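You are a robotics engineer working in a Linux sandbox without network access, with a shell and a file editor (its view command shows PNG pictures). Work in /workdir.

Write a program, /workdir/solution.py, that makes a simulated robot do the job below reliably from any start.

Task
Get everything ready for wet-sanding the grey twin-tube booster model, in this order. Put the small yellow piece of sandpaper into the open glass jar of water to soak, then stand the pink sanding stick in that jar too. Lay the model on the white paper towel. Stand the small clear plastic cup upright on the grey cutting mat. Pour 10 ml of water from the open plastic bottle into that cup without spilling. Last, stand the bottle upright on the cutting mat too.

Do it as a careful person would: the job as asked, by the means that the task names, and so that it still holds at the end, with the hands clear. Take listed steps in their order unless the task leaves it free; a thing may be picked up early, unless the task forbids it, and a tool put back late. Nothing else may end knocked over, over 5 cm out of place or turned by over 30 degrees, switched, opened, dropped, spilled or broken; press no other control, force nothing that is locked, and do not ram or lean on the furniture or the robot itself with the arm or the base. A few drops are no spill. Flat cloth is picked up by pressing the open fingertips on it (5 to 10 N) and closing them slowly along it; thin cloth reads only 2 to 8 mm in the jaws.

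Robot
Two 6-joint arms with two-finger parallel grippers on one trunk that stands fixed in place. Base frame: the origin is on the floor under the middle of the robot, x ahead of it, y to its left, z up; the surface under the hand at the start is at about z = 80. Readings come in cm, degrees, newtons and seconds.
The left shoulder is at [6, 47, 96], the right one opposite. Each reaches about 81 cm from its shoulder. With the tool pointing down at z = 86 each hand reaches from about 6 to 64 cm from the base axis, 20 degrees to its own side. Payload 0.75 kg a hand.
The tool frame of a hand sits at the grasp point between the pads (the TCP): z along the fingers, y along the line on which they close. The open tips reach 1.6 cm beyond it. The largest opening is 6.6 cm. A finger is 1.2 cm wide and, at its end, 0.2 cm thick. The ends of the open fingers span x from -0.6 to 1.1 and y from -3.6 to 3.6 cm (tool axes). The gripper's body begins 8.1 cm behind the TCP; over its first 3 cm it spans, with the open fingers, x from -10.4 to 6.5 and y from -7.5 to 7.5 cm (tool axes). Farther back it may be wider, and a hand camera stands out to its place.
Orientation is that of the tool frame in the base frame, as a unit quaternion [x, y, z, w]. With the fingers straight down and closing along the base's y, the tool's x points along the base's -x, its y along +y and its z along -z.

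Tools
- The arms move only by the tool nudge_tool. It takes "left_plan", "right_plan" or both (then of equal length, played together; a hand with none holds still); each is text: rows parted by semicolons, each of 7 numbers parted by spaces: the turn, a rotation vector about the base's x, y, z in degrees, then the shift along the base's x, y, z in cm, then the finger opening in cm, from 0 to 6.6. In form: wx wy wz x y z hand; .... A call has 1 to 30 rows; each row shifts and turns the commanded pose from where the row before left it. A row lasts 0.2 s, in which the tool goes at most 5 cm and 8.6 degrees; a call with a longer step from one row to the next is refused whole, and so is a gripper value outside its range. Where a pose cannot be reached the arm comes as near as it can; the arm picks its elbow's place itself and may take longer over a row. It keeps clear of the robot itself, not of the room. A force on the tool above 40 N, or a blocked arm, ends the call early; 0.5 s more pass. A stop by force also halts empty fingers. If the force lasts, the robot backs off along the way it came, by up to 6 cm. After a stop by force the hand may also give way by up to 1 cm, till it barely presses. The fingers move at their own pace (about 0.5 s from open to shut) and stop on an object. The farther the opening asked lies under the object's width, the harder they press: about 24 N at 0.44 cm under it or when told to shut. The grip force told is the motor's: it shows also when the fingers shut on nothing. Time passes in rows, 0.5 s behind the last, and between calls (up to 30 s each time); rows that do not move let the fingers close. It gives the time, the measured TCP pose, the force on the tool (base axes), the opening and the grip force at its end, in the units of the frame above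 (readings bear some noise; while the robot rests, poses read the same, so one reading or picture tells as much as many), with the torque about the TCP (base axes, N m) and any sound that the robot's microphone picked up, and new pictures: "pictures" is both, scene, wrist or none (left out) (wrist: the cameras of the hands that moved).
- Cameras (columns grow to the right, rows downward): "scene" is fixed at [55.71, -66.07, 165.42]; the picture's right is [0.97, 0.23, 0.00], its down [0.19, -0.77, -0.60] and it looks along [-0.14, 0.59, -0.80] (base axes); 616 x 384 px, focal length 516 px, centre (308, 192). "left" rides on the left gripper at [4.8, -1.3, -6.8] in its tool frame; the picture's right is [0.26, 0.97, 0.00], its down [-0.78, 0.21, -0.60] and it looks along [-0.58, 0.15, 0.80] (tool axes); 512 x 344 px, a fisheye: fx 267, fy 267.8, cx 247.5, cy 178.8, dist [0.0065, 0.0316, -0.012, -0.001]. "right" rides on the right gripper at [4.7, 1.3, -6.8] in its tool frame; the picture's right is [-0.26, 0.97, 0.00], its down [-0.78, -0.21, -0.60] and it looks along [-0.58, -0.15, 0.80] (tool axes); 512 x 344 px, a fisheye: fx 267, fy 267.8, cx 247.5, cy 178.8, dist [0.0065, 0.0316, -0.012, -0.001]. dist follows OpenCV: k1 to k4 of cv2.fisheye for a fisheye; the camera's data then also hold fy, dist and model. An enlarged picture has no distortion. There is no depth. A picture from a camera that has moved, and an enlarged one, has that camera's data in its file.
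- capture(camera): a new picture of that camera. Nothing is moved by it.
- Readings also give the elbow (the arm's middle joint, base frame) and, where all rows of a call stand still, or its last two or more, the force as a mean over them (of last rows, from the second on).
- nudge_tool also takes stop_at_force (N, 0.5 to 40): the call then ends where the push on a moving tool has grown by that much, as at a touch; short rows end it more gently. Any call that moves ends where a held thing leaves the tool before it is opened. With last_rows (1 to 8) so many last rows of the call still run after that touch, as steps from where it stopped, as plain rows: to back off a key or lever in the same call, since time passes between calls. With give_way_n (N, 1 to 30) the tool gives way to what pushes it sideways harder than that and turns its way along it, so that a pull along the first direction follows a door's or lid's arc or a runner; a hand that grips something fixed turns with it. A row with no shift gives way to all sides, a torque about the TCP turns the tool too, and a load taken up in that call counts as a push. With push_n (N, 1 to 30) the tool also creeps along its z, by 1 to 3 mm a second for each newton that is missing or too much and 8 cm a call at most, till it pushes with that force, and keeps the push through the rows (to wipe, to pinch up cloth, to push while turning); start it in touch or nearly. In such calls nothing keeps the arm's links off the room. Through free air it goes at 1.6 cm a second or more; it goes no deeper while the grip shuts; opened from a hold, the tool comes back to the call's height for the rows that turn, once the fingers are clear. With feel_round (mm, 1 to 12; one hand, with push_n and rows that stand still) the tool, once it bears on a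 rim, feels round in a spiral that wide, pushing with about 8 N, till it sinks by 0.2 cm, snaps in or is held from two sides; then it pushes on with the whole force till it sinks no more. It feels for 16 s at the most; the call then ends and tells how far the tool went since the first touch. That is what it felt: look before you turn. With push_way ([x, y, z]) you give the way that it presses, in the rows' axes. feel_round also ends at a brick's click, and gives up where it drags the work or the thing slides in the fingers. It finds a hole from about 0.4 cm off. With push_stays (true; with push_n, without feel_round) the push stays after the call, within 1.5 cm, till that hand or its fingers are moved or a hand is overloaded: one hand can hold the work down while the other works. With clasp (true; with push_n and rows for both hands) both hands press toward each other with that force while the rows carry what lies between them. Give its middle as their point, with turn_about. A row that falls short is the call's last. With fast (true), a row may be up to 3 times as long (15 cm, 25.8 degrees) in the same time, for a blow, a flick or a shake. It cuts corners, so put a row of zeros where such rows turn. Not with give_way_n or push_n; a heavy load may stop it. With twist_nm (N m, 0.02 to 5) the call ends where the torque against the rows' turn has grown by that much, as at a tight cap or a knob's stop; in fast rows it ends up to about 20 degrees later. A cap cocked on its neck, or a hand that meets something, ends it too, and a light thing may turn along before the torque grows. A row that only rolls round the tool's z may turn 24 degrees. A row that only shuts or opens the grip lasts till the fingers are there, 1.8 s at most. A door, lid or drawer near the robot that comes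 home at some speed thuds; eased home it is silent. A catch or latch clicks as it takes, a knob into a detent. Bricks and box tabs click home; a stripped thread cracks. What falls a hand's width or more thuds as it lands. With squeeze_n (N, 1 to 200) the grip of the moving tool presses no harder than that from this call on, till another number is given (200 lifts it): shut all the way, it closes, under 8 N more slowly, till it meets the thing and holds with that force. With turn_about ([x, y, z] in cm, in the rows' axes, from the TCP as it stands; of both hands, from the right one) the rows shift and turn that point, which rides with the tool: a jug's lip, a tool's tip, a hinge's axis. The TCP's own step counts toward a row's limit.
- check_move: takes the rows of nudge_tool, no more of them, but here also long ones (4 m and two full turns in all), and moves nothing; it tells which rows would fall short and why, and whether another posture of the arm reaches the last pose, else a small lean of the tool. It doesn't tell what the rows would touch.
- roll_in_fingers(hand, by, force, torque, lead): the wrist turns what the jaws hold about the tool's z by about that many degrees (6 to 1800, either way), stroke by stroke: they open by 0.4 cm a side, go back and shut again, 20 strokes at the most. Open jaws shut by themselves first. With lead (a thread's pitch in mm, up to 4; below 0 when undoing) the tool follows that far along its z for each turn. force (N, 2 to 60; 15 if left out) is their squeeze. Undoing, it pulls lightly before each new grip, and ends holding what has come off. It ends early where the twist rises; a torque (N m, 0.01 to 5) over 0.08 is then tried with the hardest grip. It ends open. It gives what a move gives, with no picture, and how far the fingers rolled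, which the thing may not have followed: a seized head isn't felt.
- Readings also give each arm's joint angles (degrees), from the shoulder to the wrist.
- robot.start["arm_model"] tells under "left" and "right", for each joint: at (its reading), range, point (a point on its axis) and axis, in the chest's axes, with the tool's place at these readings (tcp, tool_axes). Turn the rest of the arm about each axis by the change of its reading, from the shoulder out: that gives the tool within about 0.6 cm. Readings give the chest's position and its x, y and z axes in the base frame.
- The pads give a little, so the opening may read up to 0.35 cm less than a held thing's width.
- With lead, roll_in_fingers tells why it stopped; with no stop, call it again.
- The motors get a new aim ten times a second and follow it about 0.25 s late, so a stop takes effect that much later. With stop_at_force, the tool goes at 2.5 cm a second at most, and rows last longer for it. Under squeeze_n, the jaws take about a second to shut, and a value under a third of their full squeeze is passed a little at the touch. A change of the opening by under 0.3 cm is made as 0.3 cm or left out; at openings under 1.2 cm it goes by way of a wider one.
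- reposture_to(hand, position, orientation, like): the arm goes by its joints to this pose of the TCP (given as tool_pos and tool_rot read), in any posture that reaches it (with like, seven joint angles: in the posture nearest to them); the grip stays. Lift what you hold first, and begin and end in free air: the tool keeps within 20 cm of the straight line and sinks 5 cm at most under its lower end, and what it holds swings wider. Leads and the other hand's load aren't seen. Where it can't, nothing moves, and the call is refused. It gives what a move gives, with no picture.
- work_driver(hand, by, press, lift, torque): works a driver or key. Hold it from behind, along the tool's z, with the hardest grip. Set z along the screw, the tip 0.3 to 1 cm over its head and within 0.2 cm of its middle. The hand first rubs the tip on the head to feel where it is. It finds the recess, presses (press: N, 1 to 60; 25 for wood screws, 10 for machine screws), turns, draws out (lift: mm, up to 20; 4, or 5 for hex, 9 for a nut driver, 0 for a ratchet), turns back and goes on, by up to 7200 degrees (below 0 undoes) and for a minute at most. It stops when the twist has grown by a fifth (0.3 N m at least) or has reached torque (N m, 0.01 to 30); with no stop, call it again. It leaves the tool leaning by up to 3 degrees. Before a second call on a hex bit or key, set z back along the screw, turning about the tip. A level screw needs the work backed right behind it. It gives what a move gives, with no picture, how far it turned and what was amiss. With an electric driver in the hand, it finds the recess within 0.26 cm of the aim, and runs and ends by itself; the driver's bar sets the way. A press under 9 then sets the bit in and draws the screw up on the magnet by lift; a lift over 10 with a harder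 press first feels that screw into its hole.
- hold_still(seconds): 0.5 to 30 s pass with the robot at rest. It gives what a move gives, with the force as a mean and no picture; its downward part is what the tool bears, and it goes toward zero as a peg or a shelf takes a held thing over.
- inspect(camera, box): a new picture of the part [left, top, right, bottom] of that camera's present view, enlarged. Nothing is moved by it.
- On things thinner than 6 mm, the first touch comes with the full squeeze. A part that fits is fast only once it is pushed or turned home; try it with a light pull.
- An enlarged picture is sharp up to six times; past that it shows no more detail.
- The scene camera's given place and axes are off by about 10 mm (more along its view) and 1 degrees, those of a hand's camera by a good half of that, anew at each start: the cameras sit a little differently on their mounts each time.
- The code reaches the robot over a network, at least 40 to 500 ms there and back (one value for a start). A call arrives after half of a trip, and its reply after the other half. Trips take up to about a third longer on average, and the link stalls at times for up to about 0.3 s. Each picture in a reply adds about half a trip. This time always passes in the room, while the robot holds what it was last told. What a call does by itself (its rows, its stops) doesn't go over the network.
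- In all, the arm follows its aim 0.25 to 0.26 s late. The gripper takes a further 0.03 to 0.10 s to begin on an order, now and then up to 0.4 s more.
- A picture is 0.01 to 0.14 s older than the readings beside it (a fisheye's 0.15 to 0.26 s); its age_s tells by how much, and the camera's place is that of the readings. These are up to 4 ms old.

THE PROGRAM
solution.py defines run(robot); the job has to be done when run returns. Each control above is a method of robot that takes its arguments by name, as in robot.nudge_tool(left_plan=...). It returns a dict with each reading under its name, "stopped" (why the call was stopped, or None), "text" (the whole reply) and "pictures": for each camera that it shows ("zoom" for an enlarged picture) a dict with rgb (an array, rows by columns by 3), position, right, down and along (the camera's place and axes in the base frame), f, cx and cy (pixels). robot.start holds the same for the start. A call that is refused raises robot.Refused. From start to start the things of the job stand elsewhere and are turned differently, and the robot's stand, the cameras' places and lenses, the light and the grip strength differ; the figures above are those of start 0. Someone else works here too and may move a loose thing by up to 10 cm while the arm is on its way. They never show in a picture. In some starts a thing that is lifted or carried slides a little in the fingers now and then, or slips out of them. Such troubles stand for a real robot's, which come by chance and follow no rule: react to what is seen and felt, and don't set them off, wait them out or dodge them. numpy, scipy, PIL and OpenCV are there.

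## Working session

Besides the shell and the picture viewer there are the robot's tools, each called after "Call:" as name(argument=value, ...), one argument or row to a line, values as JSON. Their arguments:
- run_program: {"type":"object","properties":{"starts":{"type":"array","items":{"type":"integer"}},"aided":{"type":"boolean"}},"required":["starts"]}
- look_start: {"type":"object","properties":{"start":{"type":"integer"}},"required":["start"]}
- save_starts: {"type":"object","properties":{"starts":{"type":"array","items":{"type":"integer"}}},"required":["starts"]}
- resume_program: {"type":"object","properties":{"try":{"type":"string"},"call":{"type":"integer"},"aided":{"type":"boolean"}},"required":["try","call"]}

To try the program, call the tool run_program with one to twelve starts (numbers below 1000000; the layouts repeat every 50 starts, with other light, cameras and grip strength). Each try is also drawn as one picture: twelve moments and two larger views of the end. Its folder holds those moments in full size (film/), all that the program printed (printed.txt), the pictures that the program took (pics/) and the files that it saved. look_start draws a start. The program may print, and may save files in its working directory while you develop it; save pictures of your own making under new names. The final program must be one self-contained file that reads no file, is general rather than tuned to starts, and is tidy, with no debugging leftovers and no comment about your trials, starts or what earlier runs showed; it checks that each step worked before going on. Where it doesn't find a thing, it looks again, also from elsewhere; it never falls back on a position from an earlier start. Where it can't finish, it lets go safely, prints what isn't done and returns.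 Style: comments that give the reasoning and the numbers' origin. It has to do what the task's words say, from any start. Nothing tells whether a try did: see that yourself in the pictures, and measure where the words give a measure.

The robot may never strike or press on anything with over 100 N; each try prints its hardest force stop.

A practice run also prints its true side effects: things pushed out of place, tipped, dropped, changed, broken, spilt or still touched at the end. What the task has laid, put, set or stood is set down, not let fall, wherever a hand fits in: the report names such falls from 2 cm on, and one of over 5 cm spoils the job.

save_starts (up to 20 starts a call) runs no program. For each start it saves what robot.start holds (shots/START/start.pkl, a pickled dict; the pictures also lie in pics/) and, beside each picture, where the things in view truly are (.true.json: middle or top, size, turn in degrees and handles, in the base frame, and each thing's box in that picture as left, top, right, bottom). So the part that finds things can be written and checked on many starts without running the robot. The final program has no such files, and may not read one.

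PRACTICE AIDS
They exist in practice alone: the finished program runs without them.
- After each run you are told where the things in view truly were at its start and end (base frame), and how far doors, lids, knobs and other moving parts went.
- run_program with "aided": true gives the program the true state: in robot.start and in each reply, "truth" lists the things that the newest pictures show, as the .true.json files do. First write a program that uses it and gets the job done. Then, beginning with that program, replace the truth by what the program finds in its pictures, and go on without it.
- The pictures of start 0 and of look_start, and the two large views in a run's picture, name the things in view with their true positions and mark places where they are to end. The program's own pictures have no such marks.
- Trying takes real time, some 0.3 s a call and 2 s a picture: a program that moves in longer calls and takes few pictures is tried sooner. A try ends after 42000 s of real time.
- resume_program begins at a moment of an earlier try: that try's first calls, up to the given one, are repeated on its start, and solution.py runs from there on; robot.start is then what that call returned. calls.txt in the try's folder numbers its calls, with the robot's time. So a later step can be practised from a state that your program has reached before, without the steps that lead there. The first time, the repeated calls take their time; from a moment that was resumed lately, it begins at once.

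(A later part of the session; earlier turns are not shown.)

```bash
cd /workdir; cat src/f_bench.py src/g_plan.py
```

```text
# ---------------------------------------------------------------- robot and bench together

# Looks at the mat that between them tell all joint offsets apart (picked for the least variance):
# waist turn from the mat's direction, reach, the fingers' azimuth from the arm's, their lean, roll.
CALIBRATION_LOOKS = [(-12, 48, 40, 20, 100), (12, 58, 40, 40, 100), (12, 58, 0, 40, 60),
                     (12, 38, -40, 40, -100), (0, 58, -40, 40, -150), (-12, 58, 40, 40, -20)]
BENCH, SCENE = "bench", "scene"
CLUTTER = 1.4       # the small tools that lie about are no higher than this
IMPOSSIBLE = -8     # worths below this mark what cannot be done
HIGH = TABLE + 25  # at this tool height the whole hand clears the 16 cm bottle, even uncalibrated


def best_option(comfort, cost):
    """Index and worth of the best option."""
    worth = np.where(comfort > 0, comfort - cost, IMPOSSIBLE - 1)
    return worth.argmax(), worth.max()


def clearance(bodies, obstacle):
    """For each body in a stack (all as points), its distance from the obstacle; infinite beyond 6 cm."""
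    return cKDTree(obstacle.reshape(-1, 3)).query(bodies, distance_upper_bound=6)[0].min(1)


class Bench:
    def __init__(self, robot):
        self.robot = robot
        self.left, self.right = self.arms = Arm(robot, "left"), Arm(robot, "right")
        self.scene = View.of(robot.start["pictures"]["scene"])
        self.things = {}  # by name, where each was last seen or set down
        self.mat = find_mat([View.of(picture) for picture in robot.start["pictures"].values()])

    def other(self, arm):
        return self.right if arm is self.left else self.left

    def parked(self, arm):
        """A posture high up at the arm's own side, out of everything's way."""
        return arm.solve(Pose(np.array([18, 33 * arm.outward, HIGH + 11]), leaning(-56 * arm.outward, 30)))

    # -- calibration

    def calibrate(self):
        """Find the joint offsets, the cameras' true poses and the mat's, from pictures of the mat."""
        for arm in self.arms:
            arm.reposture(arm.solve(self.raised(arm, arm.pose, HIGH + 3)))
            arm.follow([arm.q, self.parked(arm)], pace=1.3)
        looks = []
        for arm in self.arms:
            inward, to_mat = -arm.outward, azimuth(self.mat.p - arm.shoulder)
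            for waist, reach, aside, lean, roll in CALIBRATION_LOOKS:
                toward = to_mat + inward * waist
                pose = Pose(at_height(arm.shoulder, HIGH) + reach * heading(toward),
                            leaning(toward + inward * aside, lean, inward * roll))
                arm.follow([arm.q, arm.solve(pose)], pace=1.3)
                view = arm.picture()
                looks.append([arm, arm.read_q, view, seek_mat(view, self.mat)])
            arm.follow([arm.q, self.parked(arm)], pace=1.3)
        # What the first fit tells helps to make out the mat in the pictures that were left.
        for _ in range(2):
            self.fit_arms([look for look in looks if look[3].good])
            for look in looks:
                if not look[3].good:
                    look[3] = seek_mat(look[0].true_view(look[2], look[1]), self.mat)
        error = self.fit_arms([look for look in looks if look[3].good])
        counts = [sum(look[0] is arm and look[3].good for look in looks) for arm in self.arms]
        print(f"calibrated on {counts[0]} + {counts[1]} pictures, to {error:.2f} px")
        if min(counts) < 4 or error > 1.5:
            raise Trouble("the pictures of the mat were not good enough to calibrate the arms")
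        self.fit_scene_camera()

    def fit_arms(self, looks):
        start = np.r_[self.mat.p[:2], MAT_TOP, azimuth(self.mat.R[:, 0])]
        # Spreads as given: a few degrees a joint, half a degree and half a cm at a camera's mount.
        spread = np.r_[[2.5] * 6, [0.55] * 6, [2.5] * 6, [0.55] * 6, 5, 5, 0.1, 5]

        def misfit(x):
            from_base, parts = flat_pose(*start + x[24:]).inverse(), [x / spread]
            for arm, read_q, view, sight in looks:
                own = x[:12] if arm is self.left else x[12:24]
                parts.append(sight.misfit(from_base @ arm.correction(read_q, own[:6]) @ view.pose
                                          @ small_pose(own[6:])) / 2)
            return np.concatenate(parts)

        fit = least_squares(misfit, np.zeros(28))
        self.left.offsets, self.left.mount, self.right.offsets, self.right.mount = fit.x[:24].reshape(4, 6)
        self.mat = flat_pose(*start + fit.x[24:])
        return 2 * np.sqrt(np.sum(fit.fun[28:] ** 2) / max(len(fit.fun) - 28, 1))

    def fit_scene_camera(self):
        """Its given pose is 1 cm and 1 degree off. If it does not see the mat well, it is done without."""
        picture = self.robot.capture(camera="scene")["pictures"]["scene"]
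        rough = seek_mat(View.of(picture), self.mat)
        if not rough.good:
            self.scene = None
            return
        self.scene = replace(self.scene, pose=self.mat @ rough.view.pose)
        sights = [sight_mat(half, self.mat, (0.3, 0.15)) for side in (-1, 1)
                  for half in self.close_ups(self.mat.p + side * 11 * self.mat.R[:, 1], 15, [SCENE])]
        fit = least_squares(lambda x: np.concatenate([s.misfit(rough.view.pose @ small_pose(x))
                                                      for s in sights + [rough]]), np.zeros(6))
        self.scene = replace(self.scene, pose=self.mat @ rough.view.pose @ small_pose(fit.x))

    # -- pictures

    def close_ups(self, point, radius, cameras):
        """Enlarged pictures of a ball round a point, from those of these cameras that have it in view."""
        views = []
        for camera in cameras:
            whole = self.scene if camera is SCENE else replace(camera.lens, pose=camera.pose @ camera.camera)
            if whole is None or not whole.inside(whole.pixel(point), -15):
                continue
            sight = unit(point - whole.pose.p)
            across = unit(np.cross(whole.pose.R.T[:2], sight))
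            pixels, size = whole.pixel(point + radius * np.vstack([across, -across])), whole.rgb.shape[1::-1]
            low, high = np.clip(pixels.min(0), 0, size), np.clip(pixels.max(0), 0, size)
            if (high - low).min() >= 16:
                reply = self.robot.inspect(camera="scene" if camera is SCENE else camera.side,
                                           box=[int(v) for v in (*low, *high)])
                view = View.of(reply["pictures"]["zoom"])
                views.append(replace(view, pose=whole.pose) if camera is SCENE else camera.true_view(view))
        return views

    def viewpoint(self, arm, points, slant, preference=None, sweep=()):
        """A posture from which the arm's camera sees these points from above, aimed at the first; or None.

        The line of sight is to lie about that far from the vertical. preference(bearing) gives the cost of each
        azimuth of the camera from there. Arm and line of sight keep clear of the other arm, also in the postures
        of its sweep.
        """
        way, lean, roll, ahead, distance = combinations(range(0, 360, 15), range(0, 81, 10), range(0, 360, 20),
                                                        (18, 32, 46), (22, 27, 33))
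        axes = leaning(way, lean, roll)
        sight = (axes @ spin(1, -ahead))[..., 2]  # the camera looks toward the tool's -x
        poses = Pose(points[0] - distance[:, None] * sight - axes @ arm.camera.p, axes)
        reached = arm.ease(arm.solve(poses)) > 3
        poses, sight, distance = poses[reached], sight[reached], distance[reached]
        if not reached.any():
            return None
        postures = arm.solve(poses)
        askew = np.abs(np.degrees(np.arccos(-sight[:, 2])) - slant) / 25
        cost = (askew + askew ** 4 + (distance - 22) / 40 + 3 * (1 - arm.sees(poses, points))
                + np.abs(postures - arm.q).max(1) / 400 + (preference(azimuth(-sight)) if preference else 0))
        some = np.argsort(cost)[:1500]
        comfort = self.comfort(arm, [(poses[some], WIDE_OPEN, None, ())])
        other, free = self.other(arm), comfort > 0
        others, tried = np.array([other.q, *sweep]), some[free]
        lines = points[0] - (distance[:, None] * sight)[tried, None] * np.linspace(0.2, 1, 12)[:, None]
        gaps = np.minimum(clearance(arm.outline(postures[tried]), other.outline(others)) - 2.5,
                          clearance(lines, other.body(others)) - 1.5)
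        comfort[free] = np.minimum(comfort[free], gaps / 3)
        k, worth = best_option(comfort, cost[some])
        return postures[some[k]] if worth > IMPOSSIBLE else None

    # -- keeping clear

    def room(self, arm, q, opening, load=None, handled=()):
        """Least distance from the arm and its load (points in the tool frame) to the bench and all on it.

        Fingers and load may touch what is named as handled.
        """
        tool = arm.tool(q)
        front, back = tool.place(finger_points(opening)), arm.body(q)
        if load is not None:
            front = np.concatenate([front, tool.place(load)], -2)
        both = np.concatenate([front, back], -2)
        gaps = [(back if BENCH in handled else both)[..., 2].min(-1) - TABLE - CLUTTER + 1]
        gaps += [thing.distance(back if name in handled else both).min(-1) for name, thing in self.things.items()]
        gaps += [part.distance(both).min(-1) for part in (STAND, ARM_BASE.at(flat_pose(*arm.shoulder[:2], TABLE)))]
        return np.min(gaps, 0)

    def comfort(self, arm, stages):
        """For stacks of tool poses that are to follow each other: 1 where all have room and reach to spare,
        0 or less where one touches or cannot be reached. A stage is (poses, opening, load, handled).
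        """
        postures = [arm.solve(stage[0]) for stage in stages]
        score = np.min([arm.ease(q) for q in postures], 0) / 10
        score[(np.abs(np.diff(postures, axis=0)) > 70).any((0, 2))] = -1  # a joint would have to go right round
        for q, (_, opening, load, handled) in zip(postures, stages):
            for some in np.array_split(np.flatnonzero(score > 0), 1 + len(score) // 500):
                room = self.room(arm, q[some], opening, load, handled)
                score[some] = np.minimum(score[some], (room - 0.2) / 1.8)
        return np.minimum(score, 1)

    def raised(self, arm, pose, height):
        """The pose lifted to a height, and drawn toward the shoulder as far as the reach asks."""
        if height <= pose.p[2]:
            return pose
        inward = unit(at_height(arm.shoulder - pose.p, 0))
        for draw in range(0, 30, 2):
            lifted = Pose(at_height(pose.p, height) + draw * inward, pose.R)
            if arm.ease(arm.solve(lifted)) > min(2, arm.ease(arm.solve(pose)) - 1):
                break
        return lifted

    def route(self, arm, start, goal, lowest, upright=False):
        """The lowest way up, across and down (as joint angles) that keeps a margin to everything."""
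        ends = [arm.tool(start), arm.tool(goal)]
        best, other = (-np.inf, None), self.other(arm).outline(self.other(arm).q)
        for height in np.arange(max(lowest, min(end.p[2] for end in ends)), HIGH + 20, 3):
            up, over = (self.raised(arm, end, height) for end in ends)
            rise, descent = arm.solve(ends[0].toward(up, 1.5)), arm.solve(over.toward(ends[1], 1.5))
            across = arm.solve(up.toward(over, 1.5)) if upright else np.linspace(rise[-1], descent[0], 30)
            path = np.vstack([rise, across, descent])
            ease = arm.ease(path)
            if ease.min() < min(0, ease[0], ease[-1]) - 3 or np.abs(np.diff(path, axis=0)).max() > 20:
                continue
            # The arm cuts corners by a centimetre or two; near the ends it goes slowly and needs less.
            room = np.minimum(self.room(arm, path, arm.opening, arm.held and arm.held.points),
                              clearance(arm.outline(path), other) - 1.5)
            gone = np.r_[0, np.cumsum(norm(np.diff(arm.tool(path).p, axis=0)))]
            margin = np.minimum(np.minimum(room[0] + 0.12 * gone, room[-1] + 0.12 * (gone[-1] - gone)) - 0.4, 2.5)
            spare = (room - margin).min()
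            if spare >= 0:
                return path
            best = max(best, (spare, path) if room.min() > 0.3 else best, key=lambda item: item[0])
        return best[1]

    def travel(self, arm, goal, lowest=HIGH - 3, upright=False, pace=1.2):
        path = self.route(arm, arm.q, arm.solve(goal) if isinstance(goal, Pose) else goal, lowest, upright)
        if path is None:
            raise Trouble(f"the {arm.side} arm has no free way")
        arm.follow(path, pace)

    def park(self, arm):
        if np.abs(arm.q - self.parked(arm)).max() > 5:
            self.travel(arm, self.parked(arm), pace=1.4)
            arm.extra_lead /= 2  # it was learnt in another posture

    def park_both(self):
        for arm in self.arms:
            self.park(arm)


# ---------------------------------------------------------------- planning

LOOK_BACK = 10.0  # from this far before a grasp the hand camera sees the thing clear of the fingers
LIP_ABOVE = 2.0   # over the cup's rim in pouring; the ring hangs 0.4 cm lower, and a dip takes off 0.9 more


def tips_at(point, axes):
    """Tool poses whose lowest fingertip corner (the tips span x from 0 to 0.8) is at the point."""
    corner = np.zeros(axes.shape[:-1]) + [0, 0, TIP]
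    corner[..., 0] = np.clip(0.4 - 4 * axes[..., 2, 0], 0, 0.8)
    return Pose(point - (axes @ corner[..., None])[..., 0], axes)


@dataclass
class Grasps:
    """Ways to take a thing: tool poses in its frame, each with a cost, and how the fingers are set."""
    poses: Pose
    cost: np.ndarray
    opening: float
    width: tuple      # what the fingers may read when they hold it
    squeeze: float


def lengthwise_grasps(offsets, height, least_lean):
    """Across a long thing, that far behind its middle, the fingers leaning toward the other end."""
    end, offset, lean, roll = combinations((0, 180), offsets, range(least_lean, 41, 5), (0, 180))
    poses = tips_at(-offset[:, None] * heading(end) + height * UP, leaning(end, lean, roll))
    return poses, (40 - lean) / 60 + (max(offsets) - offset) / 8


def paper_grasps():
    # Pinched across its curl it folds lengthwise. Taken by one end, at a lean, it can enter the jar
    # end first: flat, its 5.8 cm diagonal would not pass the 5 cm mouth.
    return Grasps(*lengthwise_grasps([1.4], 0.0, 5), 2.6, (0.06, 0.9), 24)


def stick_grasps():
    # Taken near one end at a lean, so that the hand is above the jar and not level when it stands upright.
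    return Grasps(*lengthwise_grasps([2.8, 4.6], 0.12, 0), 3.6, (1.4, 2.15), 12)


def model_grasps():
    # Both tubes are wider than the hand, so one finger goes into the 1.4 cm gap between them;
    # with the tips 0.8 cm below the tubes' axes it is 0.6 cm thick there.
    # If it lies far off, the hand takes it nearer one end or comes a little from the side.
    side, end, lean, roll, offset, aside = combinations((-1, 1), (0, 180), range(0, 51, 10), (0, 180), (0, 3), (0, 15))
    axes = spin(0, -side * aside) @ leaning(end, lean, roll)
    grip = np.outer(side, Y) * TUBE_OFFSET + UP * TUBE_HEIGHT - offset[:, None] * heading(end)
    return Grasps(Pose(grip - axes @ [0.4, 0, TIP - 0.8], axes), lean / 150 + offset / 5 + aside / 20,
                  3.85, (2.5, 3.4), 15)


def cup_grasps():
    # By the rim, so that it hangs level; it weighs 0.2 N with its water and is thin.
    toward, lean, roll = combinations(range(0, 360, 15), range(0, 61, 10), (0, 180))
    axes = leaning(toward, lean, roll)
    return Grasps(Pose(UP * (CUP.height - 0.3) - axes @ [0.35, 0, 0.1], axes), lean / 150, 6.4, (3.3, 4.9), 4)


def bottle_grasps():
    # From the side, low on the label and so near the water's weight, with the camera under the hand.
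    toward, lean, height = combinations(range(0, 360, 10), (65, 72, 78, 84), (7.0, 8.2))
    axes = leaning(toward, lean)
    return Grasps(Pose(np.outer(height, UP) - axes @ [0.35, 0, -0.3], axes), (90 - lean) / 150 + (height - 7) / 12,
                  WIDE_OPEN, (4.9, 6.45), 18)


def same_wrist(q, other):
    """Whether the hand can go from one posture to the other with only a turn about the vertical."""
    return (np.abs(q - other)[..., [3, 5]] < 150).all(-1)


def pouring(cup, toward, twist, tilt):
    """The bottle's pose when tilted toward an azimuth, its lip as low over the cup as its foot allows."""
    angle, tilted = np.radians(tilt), spin(2, toward) @ spin(1, tilt)
    foot = BOTTLE.height * np.cos(angle) + (BOTTLE.size[0] / 2 - LIP[0]) * np.sin(angle)
    height = np.maximum(foot + np.interp(tilt, (0, 20, 50, 70), (4.3, 2.5, 2.5, 1.7)), CUP.height + LIP_ABOVE)
    back = np.interp(tilt, (0, 40), (7.0, 0.7))  # the stream leaves the lip forward
    lip = cup.pose.p + np.multiply.outer(height, UP) - np.asarray(back)[..., None] * heading(toward)
    return Pose(lip - tilted @ LIP, tilted @ spin(2, twist))


class Planner:
    """Chooses grasps and goals. A hold is the tool's pose in the frame of the thing that it holds.

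    Each goal comes with its worth: about 1 with room and reach to spare, below IMPOSSIBLE if there is none.
    """

    def __init__(self, bench):
        self.bench, self.things = bench, bench.things
        self.paper_spots = np.zeros((0, 3))  # where the paper lies in the jar, from the jar's foot
        self.paper_sunk = True
        self.vacant = []                     # places on the bare bench from which things were taken

    def pick_comfort(self, arm, thing, grasps):
        return self.bench.comfort(arm, [((thing.pose @ grasps.poses).backed(back), grasps.opening, None,
                                         [thing.name, BENCH]) for back in (0, 3, 6, LOOK_BACK)])

    def choose(self, thing, grasps, goal):
        """Worth, arm and hold that are best both for picking up and for goal(arm, hold, posture) afterwards."""
        options = []
        for arm in self.bench.arms:
            comfort = self.pick_comfort(arm, thing, grasps)
            options += [(comfort[k] - grasps.cost[k], k, arm) for k in np.flatnonzero(comfort > 0)]
        best = (IMPOSSIBLE, None, None)
        for rank, (worth, k, arm) in enumerate(sorted(options, key=lambda option: -option[0])):
            if worth <= best[0] or (rank > 40 and best[1]):
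                break
            hold = grasps.poses[k]
            worth = min(worth, goal(arm, hold, arm.solve(thing.pose @ hold))[1] - grasps.cost[k])
            if worth > best[0]:
                best = (worth, arm, hold)
        return best

    def place_comfort(self, arm, kind, hold, goals, opening, wrist, handled=()):
        """Comfort of setting a thing down at goals, brought level from a posture, and of drawing the hand back."""
        poses, handled = goals @ hold, [kind.name, BENCH, *handled]
        load = kind.at(hold.inverse()).points
        return same_wrist(arm.solve(poses), wrist) * self.bench.comfort(arm, [
            (poses, opening, load, handled), (poses.shifted(4 * UP), opening, load, handled),
            (poses.backed(6), opening, None, handled)])

    def paper_goal(self, arm, hold, _):
        """The paper's pose when its free end hangs steeply into the jar, the fingers in the middle of the mouth."""
        toward, lean, roll = combinations(range(0, 360, 15), range(0, 31, 5), (0, 180))
        # This deep the fingers, once opened, keep 0.5 cm from the rim. If they strike it, water splashes out.
        poses = (Pose(self.things[JAR.name].pose.p + JAR.height * UP, leaning(toward, lean, roll))
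                 @ flat_pose(-0.3, 0, np.interp(lean, (0, 30), (2.0, 1.0)) - TIP))
        comfort = self.bench.comfort(arm, [(poses.shifted(up * UP), 2.5, None, [JAR.name, PAPER.name])
                                           for up in (0, 4, 9)])
        goals = poses @ hold.inverse()
        # The fingers leant toward the free end when they took it.
        slope = np.degrees(np.arcsin(-goals.R[:, 2, 0] * np.sign(hold.R[0, 2])))
        k, worth = best_option(comfort * (slope > 15), np.maximum(55 - slope, 0) / 40 + lean / 150)
        return goals[k], worth

    def stick_goal(self, arm, hold, _):
        """The stick's pose leaning in the jar, a little steeper than it comes to rest there (33 degrees)."""
        jar, lower = self.things[JAR.name], -np.sign(hold.p[0])
        toward, lean = combinations(range(0, 360, 10), (-24, 24))
        axes = spin(2, toward) @ spin(1, 90 + lean) @ spin(2, 90 - 90 * lower)
        aside = heading(toward) * np.sign(lean)[:, None]
        foot = jar.pose.p - 1.5 * aside + (JAR_FLOOR + 0.2) * UP
        goals = Pose(foot - axes @ [lower * STICK.size[0] / 2, 0, STICK.height / 2], axes)
        poses = goals @ hold
        comfort = self.bench.comfort(arm, [(stage, 3.6, None, [STICK.name]) for stage in (
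            poses, poses.backed(6), poses.shifted(1.5 * aside + 11 * UP))])
        # Its top should stay out of the way of the hands that come for the other things.
        # Its foot is better off beside the paper than on it, unless that has yet to be pushed under.
        top = jar.pose.p + 5.5 * aside
        crowding = sum(np.maximum(1 - norm((top - self.things[kind.name].pose.p)[:, :2]) / 18, 0)
                       for kind in (CUP, BOTTLE, MODEL))
        on_paper = (norm((self.paper_spots + 1.5 * aside[:, None])[..., :2]) < 1).sum(1) / 80
        on_paper = on_paper if self.paper_sunk else 1 - on_paper
        k, worth = best_option(comfort, crowding / 2 + on_paper / 2 + (1 + poses.R[:, 2, 2]) / 4)
        return goals[k], worth

    def model_goal(self, arm, hold, wrist):
        end, askew = combinations((0, 180), (-10, 0, 10))
        goals = self.things[TOWEL.name].pose @ flat_pose(0, 0, 0.1, end + askew)
        k, worth = best_option(self.place_comfort(arm, MODEL, hold, goals, 3.9, wrist, [TOWEL.name]),
                               np.abs(askew) / 50)
        return goals[k], worth

    def mat_spots(self):
        """Places for a vessel on the mat, and what each costs: well inside its edges is best."""
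        inside = combinations(np.arange(3.3, 16, 1.6), np.arange(4.8, 24, 1.6)).T
        corner = np.sign((self.bench.left.shoulder - self.bench.mat.p) @ self.bench.mat.R)[:2]
        spots = self.bench.mat.place(np.c_[(MAT_HALF - inside) * corner, np.zeros(len(inside))])
        return spots, 0.25 * (inside < (4, 6)).sum(1)

    def vessel_goal(self, kind, spots, costs, arm, hold, wrist):
        """The best of these spots, and the vessel's turn there."""
        spot, aside = combinations(range(len(spots)), range(-60, 61, 10))
        spots, costs = spots[spot.astype(int)], costs[spot.astype(int)]
        goals = Pose(spots, spin(2, azimuth(spots - arm.shoulder) + aside - azimuth(hold.R[:, 2])))
        k, worth = best_option(self.place_comfort(arm, kind, hold, goals, WIDE_OPEN, wrist), costs)
        return goals[k], worth

    def cup_goal(self):
        """The goal function for the cup. Both arms must reach it there, one to pour and one to watch."""
        spots, costs = self.mat_spots()
        strains = []
        for arm in self.bench.arms:
            # Beyond 66 cm from the shoulder the ways to tilt the bottle run out, beyond 74 cm the views from above.
            far, other_far = (norm((spots - one.shoulder)[:, :2]) for one in (arm, self.bench.other(arm)))
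            ways = (self.pick_comfort(arm, self.things[BOTTLE.name], bottle_grasps()) > 0.5).sum()
            strains.append((np.maximum(far - 66, 0) + np.maximum(other_far - 74, 0)) / 4 + far / 100
                           + 0.8 * max(1 - ways / 40, 0))
        costs = costs + np.min(strains, 0)
        best = np.argsort(costs)[:24]
        return partial(self.vessel_goal, CUP, spots[best], costs[best] - costs.min())

    def bottle_goal(self, arm, hold, wrist):
        spots, costs = self.mat_spots()
        gap = self.things[CUP.name].distance(spots)
        best = np.argsort(np.where(gap > 4.8, norm(spots - arm.shoulder) + gap, np.inf))[:12]
        return self.vessel_goal(BOTTLE, spots[best], costs[best], arm, hold, wrist)

    def relay_goal(self, thing, grasps, goal):
        """The goal function for a vessel that no hand can take to its goal at once: of the places that other
        things have left free, the best one to go on from.
        """
        costs = []
        for spot in self.vacant:
            self.things[thing.name] = thing.at(flat_pose(*spot))
            costs.append(1 - self.choose(self.things[thing.name], grasps, goal)[0])
        self.things[thing.name] = thing
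        return partial(self.vessel_goal, thing, np.array(self.vacant), np.array(costs))

    def pour_goal(self, arm, hold, wrist):
        """The way to tilt the bottle, and its twist about its own axis."""
        # Tilted mostly sideways the bottle lies on a finger and cannot swing between the pads,
        # and the hand's roll alone can dose the water.
        toward, aside = combinations(range(0, 360, 10), (-90, -75, -60, -45, 45, 60, 75, 90))
        twist, load, stages = aside - azimuth(hold.R[:, 2]), BOTTLE.at(hold.inverse()).points, []
        for tilt in (0, 20, 40, 60, 75, 85, 96):
            poses = pouring(self.things[CUP.name], toward, twist, tilt) @ hold
            stages += [(poses, WIDE_OPEN, None, [BOTTLE.name]),
                       (poses, WIDE_OPEN, load, [BOTTLE.name, CUP.name, BENCH])]
        comfort = self.bench.comfort(arm, stages) * same_wrist(arm.solve(stages[0][0]), wrist)
        # The other hand sees best into the cup if the bottle is tilted toward it.
        away = np.abs(wrap(toward - azimuth(self.bench.other(arm).shoulder - self.things[CUP.name].pose.p))) / 180
        k, worth = best_option(np.minimum(comfort, 1 - 0.65 * away), (90 - np.abs(aside)) / 150)
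        return (toward[k], twist[k]), worth

    def pour_and_stand(self, arm, hold, wrist):
        goal, worth = self.bottle_goal(arm, hold, wrist)
        if worth > IMPOSSIBLE:
            worth = min(worth + 0.3, self.pour_goal(arm, hold, wrist)[1])
        return goal, worth if worth > -0.15 else IMPOSSIBLE - 1  # keep a little spare, as the bottle may slide
```

```bash
cd /workdir; cat src/h_look.py src/i_pour.py
```

```text
# ---------------------------------------------------------------- looking

WORK_AREA = ((21, 76), (-56, 34))  # x and y of the bench within the hands' reach
TILES = list(itertools.product((34, 58), (-40, -17, 6, 24)))  # middles of overlapping close-ups that cover it
# Where the hands look down for what the scene camera does not show. The second sweep fills the first one's gaps.
SWEEPS = ([(44, 10), (38, -34), (36, -10), (58, -12)], [(30, 18), (56, 14), (28, 2), (28, -22), (48, -22), (56, -40)])
UNSEEN = Thing("things not yet seen", (200, 200, BOTTLE.height), pose=flat_pose(0, 0, TABLE))
DISPLACED = 12.0  # someone may move a thing by 10 cm


def around(thing, reach):
    return [(middle - reach, middle + reach) for middle in thing.pose.p[:2]]


class Lookout:
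    """Keeps bench.things in line with what the cameras show."""

    def __init__(self, bench):
        self.bench, self.things = bench, bench.things

    def floor(self, x, y):
        local = (np.stack(np.broadcast_arrays(x, y, MAT_TOP), -1) - self.bench.mat.p) @ self.bench.mat.R
        return np.where((np.abs(local[..., :2]) < MAT_HALF).all(-1), MAT_TOP, TABLE)

    def place(self, x, y, yaw):
        return flat_pose(x, y, self.floor(x, y), yaw)

    def views(self, point, radius):
        """Close-ups from where the cameras are. A hand camera's aim is good to 0.6 degrees, so only near ones count."""
        return self.bench.close_ups(point, radius,
                                    [SCENE] + [arm for arm in self.bench.arms if norm(arm.pose.p - point) < 35])

    def from_above(self, point, radius, slant=10):
        """A close-up by the nearest free hand's camera, which is brought over a point for it; none if it cannot be."""
        arm = min(self.bench.arms, key=lambda arm: (arm.held is not None, norm(point - arm.shoulder)))
        if not self.bench.other(arm).held:
            self.bench.park(self.bench.other(arm))
        wanted = point + np.vstack([circle(share * radius, 0, 8) for share in (0, 0.35, 0.7)])
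        posture = self.bench.viewpoint(arm, wanted, slant)
        if posture is None or self.bench.route(arm, arm.q, posture, HIGH - 3) is None:
            return []
        arm.opening = WIDE_OPEN
        self.bench.travel(arm, posture)
        arm.rest()
        return self.bench.close_ups(point, radius, [arm])

    def search(self, kind, views, area, ruled_out=()):
        """The thing where these views show it best in an area (x and y ranges), and the evidence for it."""
        gap = 0.7 if kind.size[0] > 20 else 0.5
        yaws = np.arange(-90, 90, 2 * gap * kind.turning) if kind.turning else np.zeros(1)
        yaws += azimuth(kind.pose.R[:, 0]) if kind.pose else 0  # its two ends look alike, so keep them as they were
        tried = combinations(*(np.arange(low, high, 2 * gap if kind.turning else gap) for low, high in area), yaws).T
        for point in ruled_out:
            tried = tried[norm(tried[:, :2] - point[:2]) > 3]
        # The water in one vessel must not be taken for another's.
        vessels = [thing for name, thing in self.things.items() if thing.profile and name != kind.name]
        views = [(view if kind.name == BOTTLE.name else without_blue(view)).without(vessels) for view in views]
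        best, sure = fit_outline(views, kind.outline, self.place, tried, (1, 1, kind.turning), (gap, 0.25, 0.12), 5)
        return kind.at(self.place(*best)), sure

    def refine(self, thing, views, gaps=(0.25, 0.12)):
        """The same within a centimetre of where it is taken to be."""
        start = (*thing.pose.p[:2], azimuth(thing.pose.R[:, 0]))
        best, sure = fit_outline(views, thing.outline, self.place, start, (1, 1, thing.turning), gaps)
        return thing.at(self.place(*best)), sure

    def track(self, kind, views, trim=True):
        """Follow a thing that was moved, or else trim its place; whether these views show it is returned."""
        thing = self.things[kind.name]
        views = [view for view in views if thing.sight(view)[2] < -0.3]  # a grazing look does not tell the distance
        stayed, for_stayed = self.refine(thing, views)
        moved, for_moved = self.search(thing, views, around(thing, DISPLACED))
        note("track", name=kind.name, views=views, thing=thing, stayed=(stayed, for_stayed), moved=(moved, for_moved))
        if for_moved > 1.2 * max(thing.sure, for_stayed):
            print(f"the {kind.name} is {norm(moved.pose.p - thing.pose.p):.1f} cm from where it was taken to be")
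            self.things[kind.name] = moved
            return True
        if for_stayed > 0.85 * thing.sure:
            self.things[kind.name] = stayed if trim else thing
            return True
        # Half hidden or in glare it shows less, but still more than any other place does.
        return for_stayed > max(0.55 * thing.sure, 0.9 * for_moved)

    def glance(self, point, kind=None, arm=None):
        """Look round a point from where the cameras are, for the tall things and for this one.

        The camera of the arm that is to handle it moves with the fingers, so it has the last word, except on
        the distance along its line of sight.
        """
        views = self.views(point, 17)
        for tall in (BOTTLE, JAR):
            if tall.name in self.things and tall is not kind:
                self.track(tall, views, trim=False)
        seen = kind is not None and self.track(kind, views)
        if kind and arm:
            thing = self.things[kind.name]
            own = self.bench.close_ups(thing.middle, norm(thing.size) / 2 + 1.5, [arm])
            close, for_close = self.refine(thing, own, (0.25, 0.12, 0.07))
            note("own", name=kind.name, views=own, thing=thing, stayed=(close, for_close))
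            if for_close > 0.85 * thing.sure:
                sight = thing.sight(own[0])
                self.things[kind.name] = close.at(close.pose.shifted(
                    (thing.pose.p - close.pose.p) @ sight * at_height(sight, 0)))
                return True
        return seen

    def discover(self, kind, views, area):
        """Whether these views show a thing. The likeliest places get a closer look, unless one is beyond doubt."""
        ruled_out = []
        for _ in range(3):
            found, sure = self.search(kind, views, area, ruled_out)
            note("survey", name=kind.name, views=views, moved=(found, sure))
            if sure < 0.6 * kind.sure:
                break
            if sure < 1.3 * kind.sure:
                closer = self.from_above(found.middle, norm(kind.size) / 2 + 3)
                found, sure = self.search(found, views + closer, around(found, 5))
                note("closer", name=kind.name, views=closer, moved=(found, sure))
            if sure > 1.2 * kind.sure:
                self.things[kind.name] = found
                return True
            ruled_out.append(found.pose.p)
        return False

    def survey(self, kinds):
        """Find things anywhere in reach. Meanwhile the hands stay above the tallest."""
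        self.bench.park_both()
        self.things[UNSEEN.name] = UNSEEN
        views = self.bench.close_ups(at_height(np.mean(WORK_AREA, 1), TABLE), 45, [SCENE])
        for tile in TILES:
            views += self.bench.close_ups(at_height(tile, TABLE + 3), 18, [SCENE])
        try:
            for sweep in ([], *SWEEPS):
                for spot in sweep:
                    views += self.from_above(at_height(spot, TABLE + 3), 17)
                kinds = [kind for kind in kinds if not self.discover(kind, views, WORK_AREA)]
                if not kinds:
                    return
        finally:
            del self.things[UNSEEN.name]
        raise Trouble("not to be seen: " + ", ".join(kind.name for kind in kinds))

    def find(self, kind):
        """Look for a thing from above where it was last, from the side, and failing that everywhere."""
        thing, views = self.things[kind.name], []
        for slant in (10, 35):
            views += self.from_above(thing.middle, 17, slant) + self.bench.close_ups(thing.middle, 17, [SCENE])
            if self.track(kind, views):
                return
        self.survey([thing])

    def confirm(self, kind):
        self.bench.park_both()
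        if not self.glance(self.things[kind.name].middle, kind):
            self.find(kind)

    def gauge(self, arm):
        """See how the held thing sits now: it may slide along its length and swing between the pads.

        The bottle's ring does not tell a swing about the pads from a slip along the fingers. A swing about its
        foot lies halfway between the two.
        """
        held, tool = arm.held, arm.pose
        length, pivot = held.pose.R[:, np.argmax(held.size)], held.pose.p * bool(held.profile)

        def shifted(slide, swing):
            return Pose(pivot, spin(1, swing)) @ held.pose.shifted(np.multiply.outer(slide, length) - pivot)

        views = self.views((tool @ held.pose).place(held.outline[0].points).mean(0), 9 if held.profile else 13)
        before = evidence(views, held.outline, tool @ shifted(np.zeros(1), np.zeros(1)), 0.12)[0]
        tried = combinations(np.arange(-4, 4.1, 0.5), np.arange(-28, 29, 2)).T
        best, sure = fit_outline(views, held.outline, lambda *numbers: tool @ shifted(*numbers), tried, (1, 5),
                                 (0.4, 0.25, 0.12), 2)
        note("gauge", name=held.name, views=views, thing=held.at(tool @ held.pose), best=best, before=before,
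             moved=(held.at(tool @ shifted(*best)), sure))
        if sure > max(held.sure, 1.15 * before):
            arm.held = held.at(shifted(*best))

    def paper_in_jar(self):
        """Where the paper shows in the jar, from the jar's foot (None if it does not), and whether it has sunk."""
        for slant in (0, 20):
            for view in self.from_above(self.things[JAR.name].middle, 7, slant):
                self.track(JAR, [view] + self.bench.close_ups(self.things[JAR.name].middle, 17, [SCENE]))
                jar = self.things[JAR.name]
                spots, sunk = paper_in_water(view, jar)
                note("paper", views=[view], thing=jar, spots=spots, sunk=sunk)
                if len(spots) > 50:  # two square centimetres: about what it shows when it stands on edge
                    return spots - jar.pose.p, sunk
        return None, False

    def stick_in_jar(self):
        """The stick as it leans in the jar, its foot at the wall; None if it is not seen so."""
        def place(toward, lean):
            axes = spin(2, toward) @ spin(1, 90 + lean)
            foot = self.things[JAR.name].pose.p - 2.1 * heading(toward) + (JAR_FLOOR + 0.2) * UP
            return Pose(foot - axes @ [STICK.size[0] / 2, 0, STICK.height / 2], axes)

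        for slant in (None, 15, 40):
            middle = self.things[JAR.name].pose.p + 7 * UP
            views = self.views(middle, 11) if slant is None else self.from_above(middle, 11, slant)
            tried = combinations(range(0, 360, 6), range(20, 41, 4)).T
            best, sure = fit_outline(views, STICK.outline, place, tried, (9, 5), (0.4, 0.25), 2)
            note("stick", views=views, moved=(STICK.at(place(*best)), sure), best=best)
            if sure > 0.4:
                return STICK.at(place(*best))
        return None


# ---------------------------------------------------------------- pouring

DOSE = 10.0       # ml
SAFE_TILT = 50.0  # even a bottle that is full to its shoulder holds its water up to here
REST_BELOW = 3.5  # between dips the bottle rests this many degrees short of pouring


class Pour:
    """Doses water from the held bottle in short dips, while the other hand's camera reads the level in the cup.

    A reading comes over a second late, which at up to 10 ml a second is too late to stop a running stream by.
    """

    def __init__(self, lookout, planner):
        self.lookout, self.planner, self.bench, self.things = lookout, planner, lookout.bench, lookout.things
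        self.arm = self.watcher = self.toward = self.twist = None
        self.tilt, self.peak = 0.0, SAFE_TILT  # of the bottle at rest, and in the next dip
        self.before, self.poured = None, 0.0   # ml in the cup at first, and added since
        self.blind = []                        # bearings from which the water did not show

    @property
    def lacking(self):
        """The millilitres still to be poured. Less than a small dip brings counts as none."""
        return DOSE - self.poured if DOSE - self.poured > 0.7 else 0.0

    @property
    def cup(self):
        return self.things[CUP.name]

    def postures(self, tilts):
        return self.arm.solve(pouring(self.cup, self.toward, self.twist, tilts) @ self.arm.hold)

    def tilt_to(self, tilt, pace):
        path = self.postures(np.linspace(self.tilt, tilt, int(abs(tilt - self.tilt) / 2) + 2))
        if np.isnan(path).any():
            raise Trouble("the bottle cannot be tilted as planned")
        self.tilt = tilt
        self.arm.follow(path, pace)

    def take_places(self, arm):
        """The bottle goes beside the cup, and the camera where it sees into the cup past the bottle's neck."""
        def cost(bearing):
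            return (np.maximum(np.abs(wrap(bearing - self.toward)) - 95, 0) / 20
                    + sum(1.5 * (np.abs(wrap(bearing - blind)) < 25) for blind in self.blind))

        self.arm, self.watcher = arm, self.bench.other(arm)
        (self.toward, self.twist), worth = self.planner.pour_goal(arm, arm.hold, arm.q)
        if worth < IMPOSSIBLE:
            raise Trouble("there is no way to tilt the bottle over the cup")
        self.bench.travel(arm, self.postures(0.0), lowest=0, upright=True, pace=0.7)
        shoulder = pouring(self.cup, self.toward, self.twist, np.array([70, 85])).place(circle(2.2, 12, 6))
        wanted = np.vstack([self.cup.pose.place(np.vstack([circle(0, 2, 6), circle(2.6, 3.8, 12)])), *shoulder])
        # From over 45 degrees off the vertical the cup's front wall begins to hide the water's far edge.
        posture = self.bench.viewpoint(self.watcher, wanted, 25, cost, self.postures(np.arange(0, 97, 12)))
        if posture is None:
            raise Trouble("the free hand's camera cannot see into the cup")
        self.watcher.opening = WIDE_OPEN
        self.bench.travel(self.watcher, posture)

    def cup_view(self):
        views = self.bench.close_ups(self.cup.middle, 4.5, [self.watcher])
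        if not views:
            raise Trouble("the cup is out of the camera's view")
        return views[0]

    def measure(self, view):
        """Read how much is poured by now, and return how much of it is new.

        While neither cup nor camera moves, their errors drop out of the differences. For that, what the bottle
        hides in pouring is left out of all readings alike.
        """
        tilted = [BOTTLE.at(pouring(self.cup, self.toward, self.twist, tilt)) for tilt in (80, 88)]
        level, content, clear = cup_content(view.without(tilted), self.cup)
        note("level", views=[view], thing=self.cup, level=level, content=content, clear=clear, tilt=self.tilt)
        before = content if self.before is None else self.before
        gain = content - before - self.poured
        if clear < 0.5 or gain < -2.5:
            self.blind.append(azimuth(view.pose.p - self.cup.pose.p))
            raise Trouble("the water's edge in the cup does not show clearly")
        self.things[CUP.name] = replace(self.cup, outline=cup_outline(level))
        self.before, self.poured = before, content - before
        return gain

    def true_tilt(self):
        return np.degrees(np.arccos(self.arm.load.pose.R[2, 2]))

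    def aim_lip(self, tilt):
        """Tilt the bottle, and trim it till its blue ring shows that the lip is where it should be."""
        for attempt in range(TRIES):
            if attempt or not 0 <= tilt - self.tilt < 2:  # a small step is left to the dip
                self.tilt_to(tilt, 0.5)
            bottle = self.arm.load
            views = self.bench.close_ups(bottle.pose.p + 13 * bottle.pose.R[:, 2], 7, [self.watcher])

            def place(x, y):
                return flat_pose(x, y, 0) @ bottle.pose

            shift, sure = fit_outline(views, BOTTLE.outline, place, combinations(*[np.arange(-4, 4.1, 0.4)] * 2).T,
                                      (1, 1), (0.3, 0.15))
            if sure > 0.35:
                self.arm.held = bottle.at(self.arm.pose.inverse() @ bottle.pose.shifted([*shift, 0]))
            planned = pouring(self.cup, self.toward, self.twist, self.tilt)
            miss = norm((self.arm.load.pose.place(RING[None]) - planned.place(RING[None]))[0, :2])
            note("ring", views=views, thing=bottle, moved=(self.arm.load, sure), best=shift, miss=miss, tilt=self.true_tilt())
            if miss < 0.6:
                return
        raise Trouble("the bottle's lip does not stay over the cup")

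    def dip(self, tilt):
        """Dip the bottle to a tilt for 0.4 s, by the hand's roll alone, which has the least friction of all joints.

        Then a second passes: while the water in the cup is rippled, it reads a millilitre low.
        """
        arm = self.arm
        roll = (tilt - self.true_tilt()) / (arm.pose.R[:, 2] @ np.cross(UP, heading(self.toward)))
        aim = arm.aim.copy()
        aim[5] = arm.read_q[5] + roll + arm.leads(arm.q)[int(roll > 0), 5] - arm.extra_lead[int(roll > 0), 5]
        arm.send(arm.aim + np.outer([0.5, 1, 1, 0.5] + [0] * 6, aim - arm.aim))

    def run(self):
        held, view = self.arm.held, self.cup_view()
        self.things[CUP.name] = self.lookout.refine(self.cup, [view], (0.25, 0.12, 0.07))[0]
        self.measure(view)
        come = 0.0
        self.peak = max(self.peak - 6, SAFE_TILT)  # taken up anew, the bottle may sit a few degrees differently
        try:
            while self.lacking:
                if self.peak > 100:
                    raise Trouble("no more water comes from the bottle")
                # A dip brings more from a deeper rest, so that stays as it is once water has come.
                self.aim_lip(self.peak - REST_BELOW if come < 1 else self.tilt)
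                self.dip(self.peak)
                gain = self.measure(self.cup_view())
                if DOSE - self.poured < 2:  # the readings that decide the dose are taken again on calmer water
                    self.watcher.read(self.bench.robot.hold_still(seconds=3))
                    gain += self.measure(self.cup_view())
                come += gain
                note("dip", peak=self.peak, gain=gain, poured=self.poured)
                if come < 1:
                    # The fill is unknown, so feel for it, in strides that lower the lip by 0.13 cm against the
                    # middle of the water's surface. The first dip that pours then brings 4 ml at the most.
                    self.peak += np.interp(self.peak, (60, 75, 87), (2.2, 1.3, 1.0)) * np.clip(self.lacking / 8, 0.3, 1)
                else:
                    # Each 12 ml that have left put off the flow by a degree; a degree more adds 3 ml to a dip.
                    wanted = np.clip(self.lacking / 2, 0.5, 1.8)
                    self.peak += gain / 12 + np.clip((wanted - gain) / 3, -0.6, 0.35)
        finally:
            self.tilt_to(0, 0.8)
            self.arm.held = held
        print(f"poured {self.poured:.1f} ml")
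```

```bash
cd /workdir; cat src/j_job.py
```

```text
# ---------------------------------------------------------------- the job

NEAR = 5.5  # from this far before a grasp the fingertips are still clear of even the bottle
LIFT = 4.0  # things are carried low, in case they slip


class Job:
    def __init__(self, robot):
        self.bench = Bench(robot)
        self.things = self.bench.things
        self.lookout, self.planner = Lookout(self.bench), Planner(self.bench)
        self.pour = Pour(self.lookout, self.planner)
        self.grasps = self.origin = None  # of the thing that was last picked up
        self.cup_spot = np.zeros(3)       # where the cup was stood, in reach of both arms

    def changed(self, planned):
        """Whether anything has turned out to be elsewhere than a plan took it to be."""
        return any(self.things[name].strayed(thing) > 1.5 for name, thing in planned.items())

    # -- picking up

    def approach(self, arm, kind, hold, trusting):
        """Bring the hand near its grasp in stages, looking again at each. False if a new plan is needed."""
        planned = dict(self.things)
        for back, height in ((LOOK_BACK, HIGH - 3), (LOOK_BACK, 0), (NEAR, 0)):
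            pose = self.bench.raised(arm, (self.things[kind.name].pose @ hold).backed(back), height)
            if back == NEAR:
                arm.line(pose, 0.6)
            else:
                self.bench.travel(arm, pose, height)
            arm.rest()
            seen = self.lookout.glance(self.things[kind.name].middle, kind, arm)
            lost = not (seen or trusting or height)
            if lost or self.changed(planned):
                arm.line(arm.pose.backed(LOOK_BACK - back), 0.6)
                if lost:
                    self.lookout.find(kind)
                return False
        return True

    def close_on(self, arm, thing, hold):
        pose = thing.pose @ hold
        arm.line(pose.backed(2.5), 0.4)
        arm.settle(pose.backed(2.5))
        arm.line(pose, 0.3, free=False)
        note("at", name=thing.name, miss=arm.pose.p - pose.p, thing=thing)
        if norm(arm.pose.p - pose.p) > 0.9:
            arm.line(pose.backed(NEAR), 0.4, free=False)
            raise Trouble(f"the fingers were held up on their way round the {thing.name}")
        if thing.name != PAPER.name:
            arm.grip(0, 6, squeeze_n=self.grasps.squeeze)
            return
        # Flat stuff comes up if the fingertips press on it while they close slowly.
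        for opening in (2.6, 2.3, 2.0, 1.6, 1.2, 0):
            try:
                arm.grip(opening, 2, push_n=5, push_way=[0, 0, -1])
            except Trouble:
                pass  # as the paper folds the grip slackens, which the robot takes for a loss; the width will tell

    def holds(self, arm):
        return self.grasps.width[0] < arm.width < self.grasps.width[1]

    def take(self, kind, grasps, goal, relay=True):
        """Pick a thing up so that it can be brought to goal(arm, hold, posture); the arm is returned."""
        trusting = False
        for _ in range(2 * TRIES):
            thing = self.things[kind.name]
            _, arm, hold = self.planner.choose(thing, grasps, goal)
            if arm is None and relay and kind.profile:
                aside, relay = self.planner.relay_goal(thing, grasps, goal), False
                self.set_down(self.take(kind, grasps, aside, False), aside)
                continue
            if arm is None:
                raise Trouble(f"no hand can get at the {kind.name}")
            self.bench.park(self.bench.other(arm))
            arm.opening = grasps.opening
            if self.approach(arm, kind, hold, trusting):
                break
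            trusting = self.things[kind.name].strayed(thing) < 1.5
        else:
            raise Trouble(f"the {kind.name} does not stay where it is seen")
        self.grasps, self.origin = grasps, self.things[kind.name]
        self.close_on(arm, self.origin, hold)
        if kind is PAPER:  # it slides along with the pressing fingertips, and its sides hang below them
            arm.held = FOLDED_PAPER.at(hold.inverse() @ flat_pose(0, 0, -0.45))
        else:
            arm.held = self.origin.at(arm.pose.inverse() @ self.origin.pose)
        del self.things[kind.name]
        note("width", name=kind.name, width=arm.width, side=arm.side)
        if self.holds(arm):
            arm.line((self.origin.pose @ hold).shifted(LIFT * UP), 0.4, free=kind is not PAPER)
            if kind is PAPER:
                arm.reposture(arm.q)  # the pressing has shifted the commanded pose by an unknown amount
        self.check_hold(arm)
        return arm

    def check_hold(self, arm):
        arm.rest()
        note("width", name=arm.held.name, width=arm.width, side=arm.side)
        if not self.holds(arm):
            raise Trouble(f"the {arm.held.name} is not in the fingers, which read {arm.width:.2f} cm")
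        note("held", name=arm.held.name, thing=arm.load, tool=arm.pose)
        if arm.held.name in (STICK.name, BOTTLE.name):
            self.lookout.gauge(arm)

    # -- putting down

    def carry(self, arm, goal, before, target=None):
        """Bring the held thing to before(its pose at the goal), till a look there changes nothing.

        Its pose at the goal is returned. That goes with the target, if there is one.
        """
        trusting = target is not JAR  # the hand often hides the towel, and a miss there does no harm
        for _ in range(TRIES):
            planned, held = dict(self.things), arm.held
            pose, worth = goal(arm, arm.hold, arm.q)
            if worth < IMPOSSIBLE:
                raise Trouble(f"the {held.name} cannot be brought to its place as it is held")
            self.bench.travel(arm, before(pose) @ arm.hold, lowest=0, upright=target is not JAR, pace=0.7)
            self.check_hold(arm)
            seen = self.lookout.glance(self.things[target.name].middle if target else pose.p, target, arm)
            if not (seen or trusting):
                # Get out of the way, and let the other cameras look.
                self.bench.travel(arm, self.origin.pose.shifted(LIFT * UP) @ arm.hold, lowest=0, pace=0.7)
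                self.lookout.find(target)
                self.bench.park(self.bench.other(arm))
                trusting = not self.changed(planned)
            elif not self.changed(planned) and arm.held.strayed(held) < 1.5:
                return self.things[target.name].pose @ planned[target.name].pose.inverse() @ pose if target else pose
        raise Trouble(f"the place for the {arm.held.name} keeps changing")

    def let_go(self, arm, opening):
        thing, arm.held = arm.load, None
        arm.grip(opening, 4)
        self.things[thing.name] = thing
        arm.line(arm.pose.backed(7), 0.5, free=False)

    def set_down(self, arm, goal, target=None):
        pose = self.carry(arm, goal, lambda pose: pose.shifted(LIFT * UP), target)
        arm.line(pose.shifted(2 * UP) @ arm.hold, 0.4)
        arm.line(pose.shifted(-0.2 * UP) @ arm.hold, 0.2, free=False)
        name = arm.held.name
        note("down", name=name, miss=arm.load.pose.p - pose.p)
        self.let_go(arm, self.grasps.opening)
        self.things[name] = self.things[name].at(pose)

    def put_in_jar(self, arm, goal, opening):
        def over_mouth(pose):
            """From here a straight line to the pose takes the lower end through the middle of the mouth."""
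            length, _, height = arm.held.size
            end = pose.p + pose.R @ [-np.sign(pose.R[2, 0]) * length / 2, 0, height / 2]
            to_mouth = self.things[JAR.name].pose.p + JAR.height * UP - end
            return pose.shifted(to_mouth * (1 + 2.0 / to_mouth[2]))

        for _ in range(TRIES):
            pose = self.carry(arm, goal, over_mouth, JAR)
            arm.settle(over_mouth(pose) @ arm.hold, 0.15)
            note("over", name=arm.held.name, thing=arm.load, tool=arm.pose, jar=self.things[JAR.name], goal=pose)
            arm.line(pose @ arm.hold, 0.3, free=False)
            note("in", name=arm.held.name, miss=arm.pose.p - (pose @ arm.hold).p)
            if arm.pose.p[2] - (pose @ arm.hold).p[2] < 1.0:
                self.let_go(arm, opening)
                return
            arm.line(over_mouth(pose) @ arm.hold, 0.3, free=False)
        raise Trouble(f"the {arm.held.name} is held up on its way into the jar")

    def put_back(self, arm):
        """Set the held thing down where it was taken from, or failing that right where it is."""
        try:
            self.set_down(arm, lambda *_: (self.origin.pose, 1))
        except Trouble:
            if arm.held:
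                load = arm.load
                drop = load.points[:, 2].min() - self.lookout.floor(*load.pose.p[:2])
                arm.line(arm.pose.shifted(-drop * UP), 0.2, free=False)
                self.let_go(arm, self.grasps.opening)

    def recover(self):
        """Leave both hands empty and parked."""
        for arm in sorted(self.bench.arms, key=lambda arm: arm.held is not None):
            if arm.held:
                arm.rest()
                if self.holds(arm):
                    self.put_back(arm)
                else:
                    below = arm.load.pose.p
                    self.let_go(arm, self.grasps.opening)
                    self.things[self.origin.name] = self.origin.at(Pose(at_height(below, TABLE), self.origin.pose.R))
            self.bench.park(arm)

    # -- the steps, each followed by its check

    def soak_paper(self):
        arm = self.take(PAPER, paper_grasps(), self.planner.paper_goal)
        self.planner.vacant.append(self.origin.pose.p)
        self.put_in_jar(arm, self.planner.paper_goal, 1.2)

    def paper_soaks(self):
        spots, sunk = self.lookout.paper_in_jar()
        if spots is None:
            return False
        if not sunk:
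            print("the sandpaper is in the jar, but not all of it is under water")
        self.planner.paper_spots, self.planner.paper_sunk = spots, sunk
        del self.things[PAPER.name]
        return True

    def stand_stick(self):
        arm = self.take(STICK, stick_grasps(), self.planner.stick_goal)
        self.planner.vacant.append(self.origin.pose.p)
        self.put_in_jar(arm, self.planner.stick_goal, self.grasps.opening)

    def stick_stands(self):
        stick = self.lookout.stick_in_jar()
        if stick:
            self.things[STICK.name] = stick
        return stick is not None

    def lay_model(self):
        self.set_down(self.take(MODEL, model_grasps(), self.planner.model_goal), self.planner.model_goal, TOWEL)

    def model_lies(self):
        self.lookout.confirm(MODEL)
        self.lookout.glance(self.things[TOWEL.name].middle, TOWEL)
        on_towel = self.things[TOWEL.name].pose.inverse().place(self.things[MODEL.name].points)
        return (np.abs(on_towel[:, :2]) < np.array(TOWEL.size[:2]) / 2 + 0.5).all()

    def stand_cup(self):
        goal = self.planner.cup_goal()
        arm = self.take(CUP, cup_grasps(), goal)
        self.planner.vacant.append(self.origin.pose.p)
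        self.set_down(arm, goal)
        self.cup_spot = self.things[CUP.name].pose.p

    def on_mat(self, kind):
        self.lookout.confirm(kind)
        on_mat = self.bench.mat.inverse().place(self.things[kind.name].points)
        return (np.abs(on_mat[:, :2]) < MAT_HALF + 0.3).all()

    def pour_and_stand_bottle(self):
        pours = self.pour.lacking
        if pours and not (self.on_mat(CUP) and norm(self.things[CUP.name].pose.p - self.cup_spot) < 3):
            self.attempt(CUP, self.stand_cup, partial(self.on_mat, CUP))
        arm = self.take(BOTTLE, bottle_grasps(), self.planner.pour_and_stand if pours else self.planner.bottle_goal)
        if pours:
            self.fill_cup(arm)
        self.set_down(arm, self.planner.bottle_goal)

    def fill_cup(self, arm):
        for _ in range(TRIES):
            if arm.hold.p[2] > LABEL_TOP:
                raise Trouble("the bottle has slid too far down in the fingers")
            planned, held = dict(self.things), arm.held
            self.pour.take_places(arm)
            self.check_hold(arm)
            if not self.lookout.glance(self.things[CUP.name].middle, CUP, self.pour.watcher):
                raise Trouble("the cup is not to be seen where it was")
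            if not self.changed(planned) and arm.held.strayed(held) < 1.5:
                break
        else:
            raise Trouble("the place for pouring keeps changing")
        self.pour.run()
        self.bench.park(self.pour.watcher)

    def attempt(self, kind, step, done):
        """Do a step till its check holds, tidying up and looking for the thing anew after each mishap."""
        for _ in range(TRIES):
            try:
                step()
            except Trouble as trouble:
                print(f"trying again, as {trouble}")
                self.recover()
            if done():
                return
            self.lookout.find(kind)
        raise Trouble(f"{TRIES} tries with the {kind.name} failed")

    def steps(self):
        """For each step: the thing, how it is done, and its check."""
        return [(PAPER, self.soak_paper, self.paper_soaks),
                (STICK, self.stand_stick, self.stick_stands),
                (MODEL, self.lay_model, self.model_lies),
                (CUP, self.stand_cup, partial(self.on_mat, CUP)),
                (BOTTLE, self.pour_and_stand_bottle, lambda: self.on_mat(BOTTLE) and not self.pour.lacking)]

    def work(self, left):
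        """Do the steps that are left, striking each off. What stands loose is checked once more at the end."""
        for step in self.steps()[-len(left):]:
            self.attempt(*step)
            print("done:", left.pop(0))
        left.append("the last check")
        for kind, step, done in self.steps()[2:]:
            if not done():
                self.attempt(kind, step, done)
        left.clear()


def run(robot):
    left = ["sandpaper into the jar", "sanding stick into the jar", "model onto the towel", "cup onto the mat",
            "10 ml into the cup, bottle onto the mat"]
    job = None
    try:
        job = Job(robot)
        job.bench.calibrate()
        job.lookout.survey([BOTTLE, JAR, CUP, MODEL, STICK, PAPER, TOWEL])
        job.work(left)
    except (Trouble, robot.Refused) as trouble:
        print(f"giving up, as {trouble}\nnot done: " + "; ".join(left))
    try:
        if job:
            job.recover()
    except (Trouble, robot.Refused) as trouble:
        print(f"the hands could not be cleared, as {trouble}")
```

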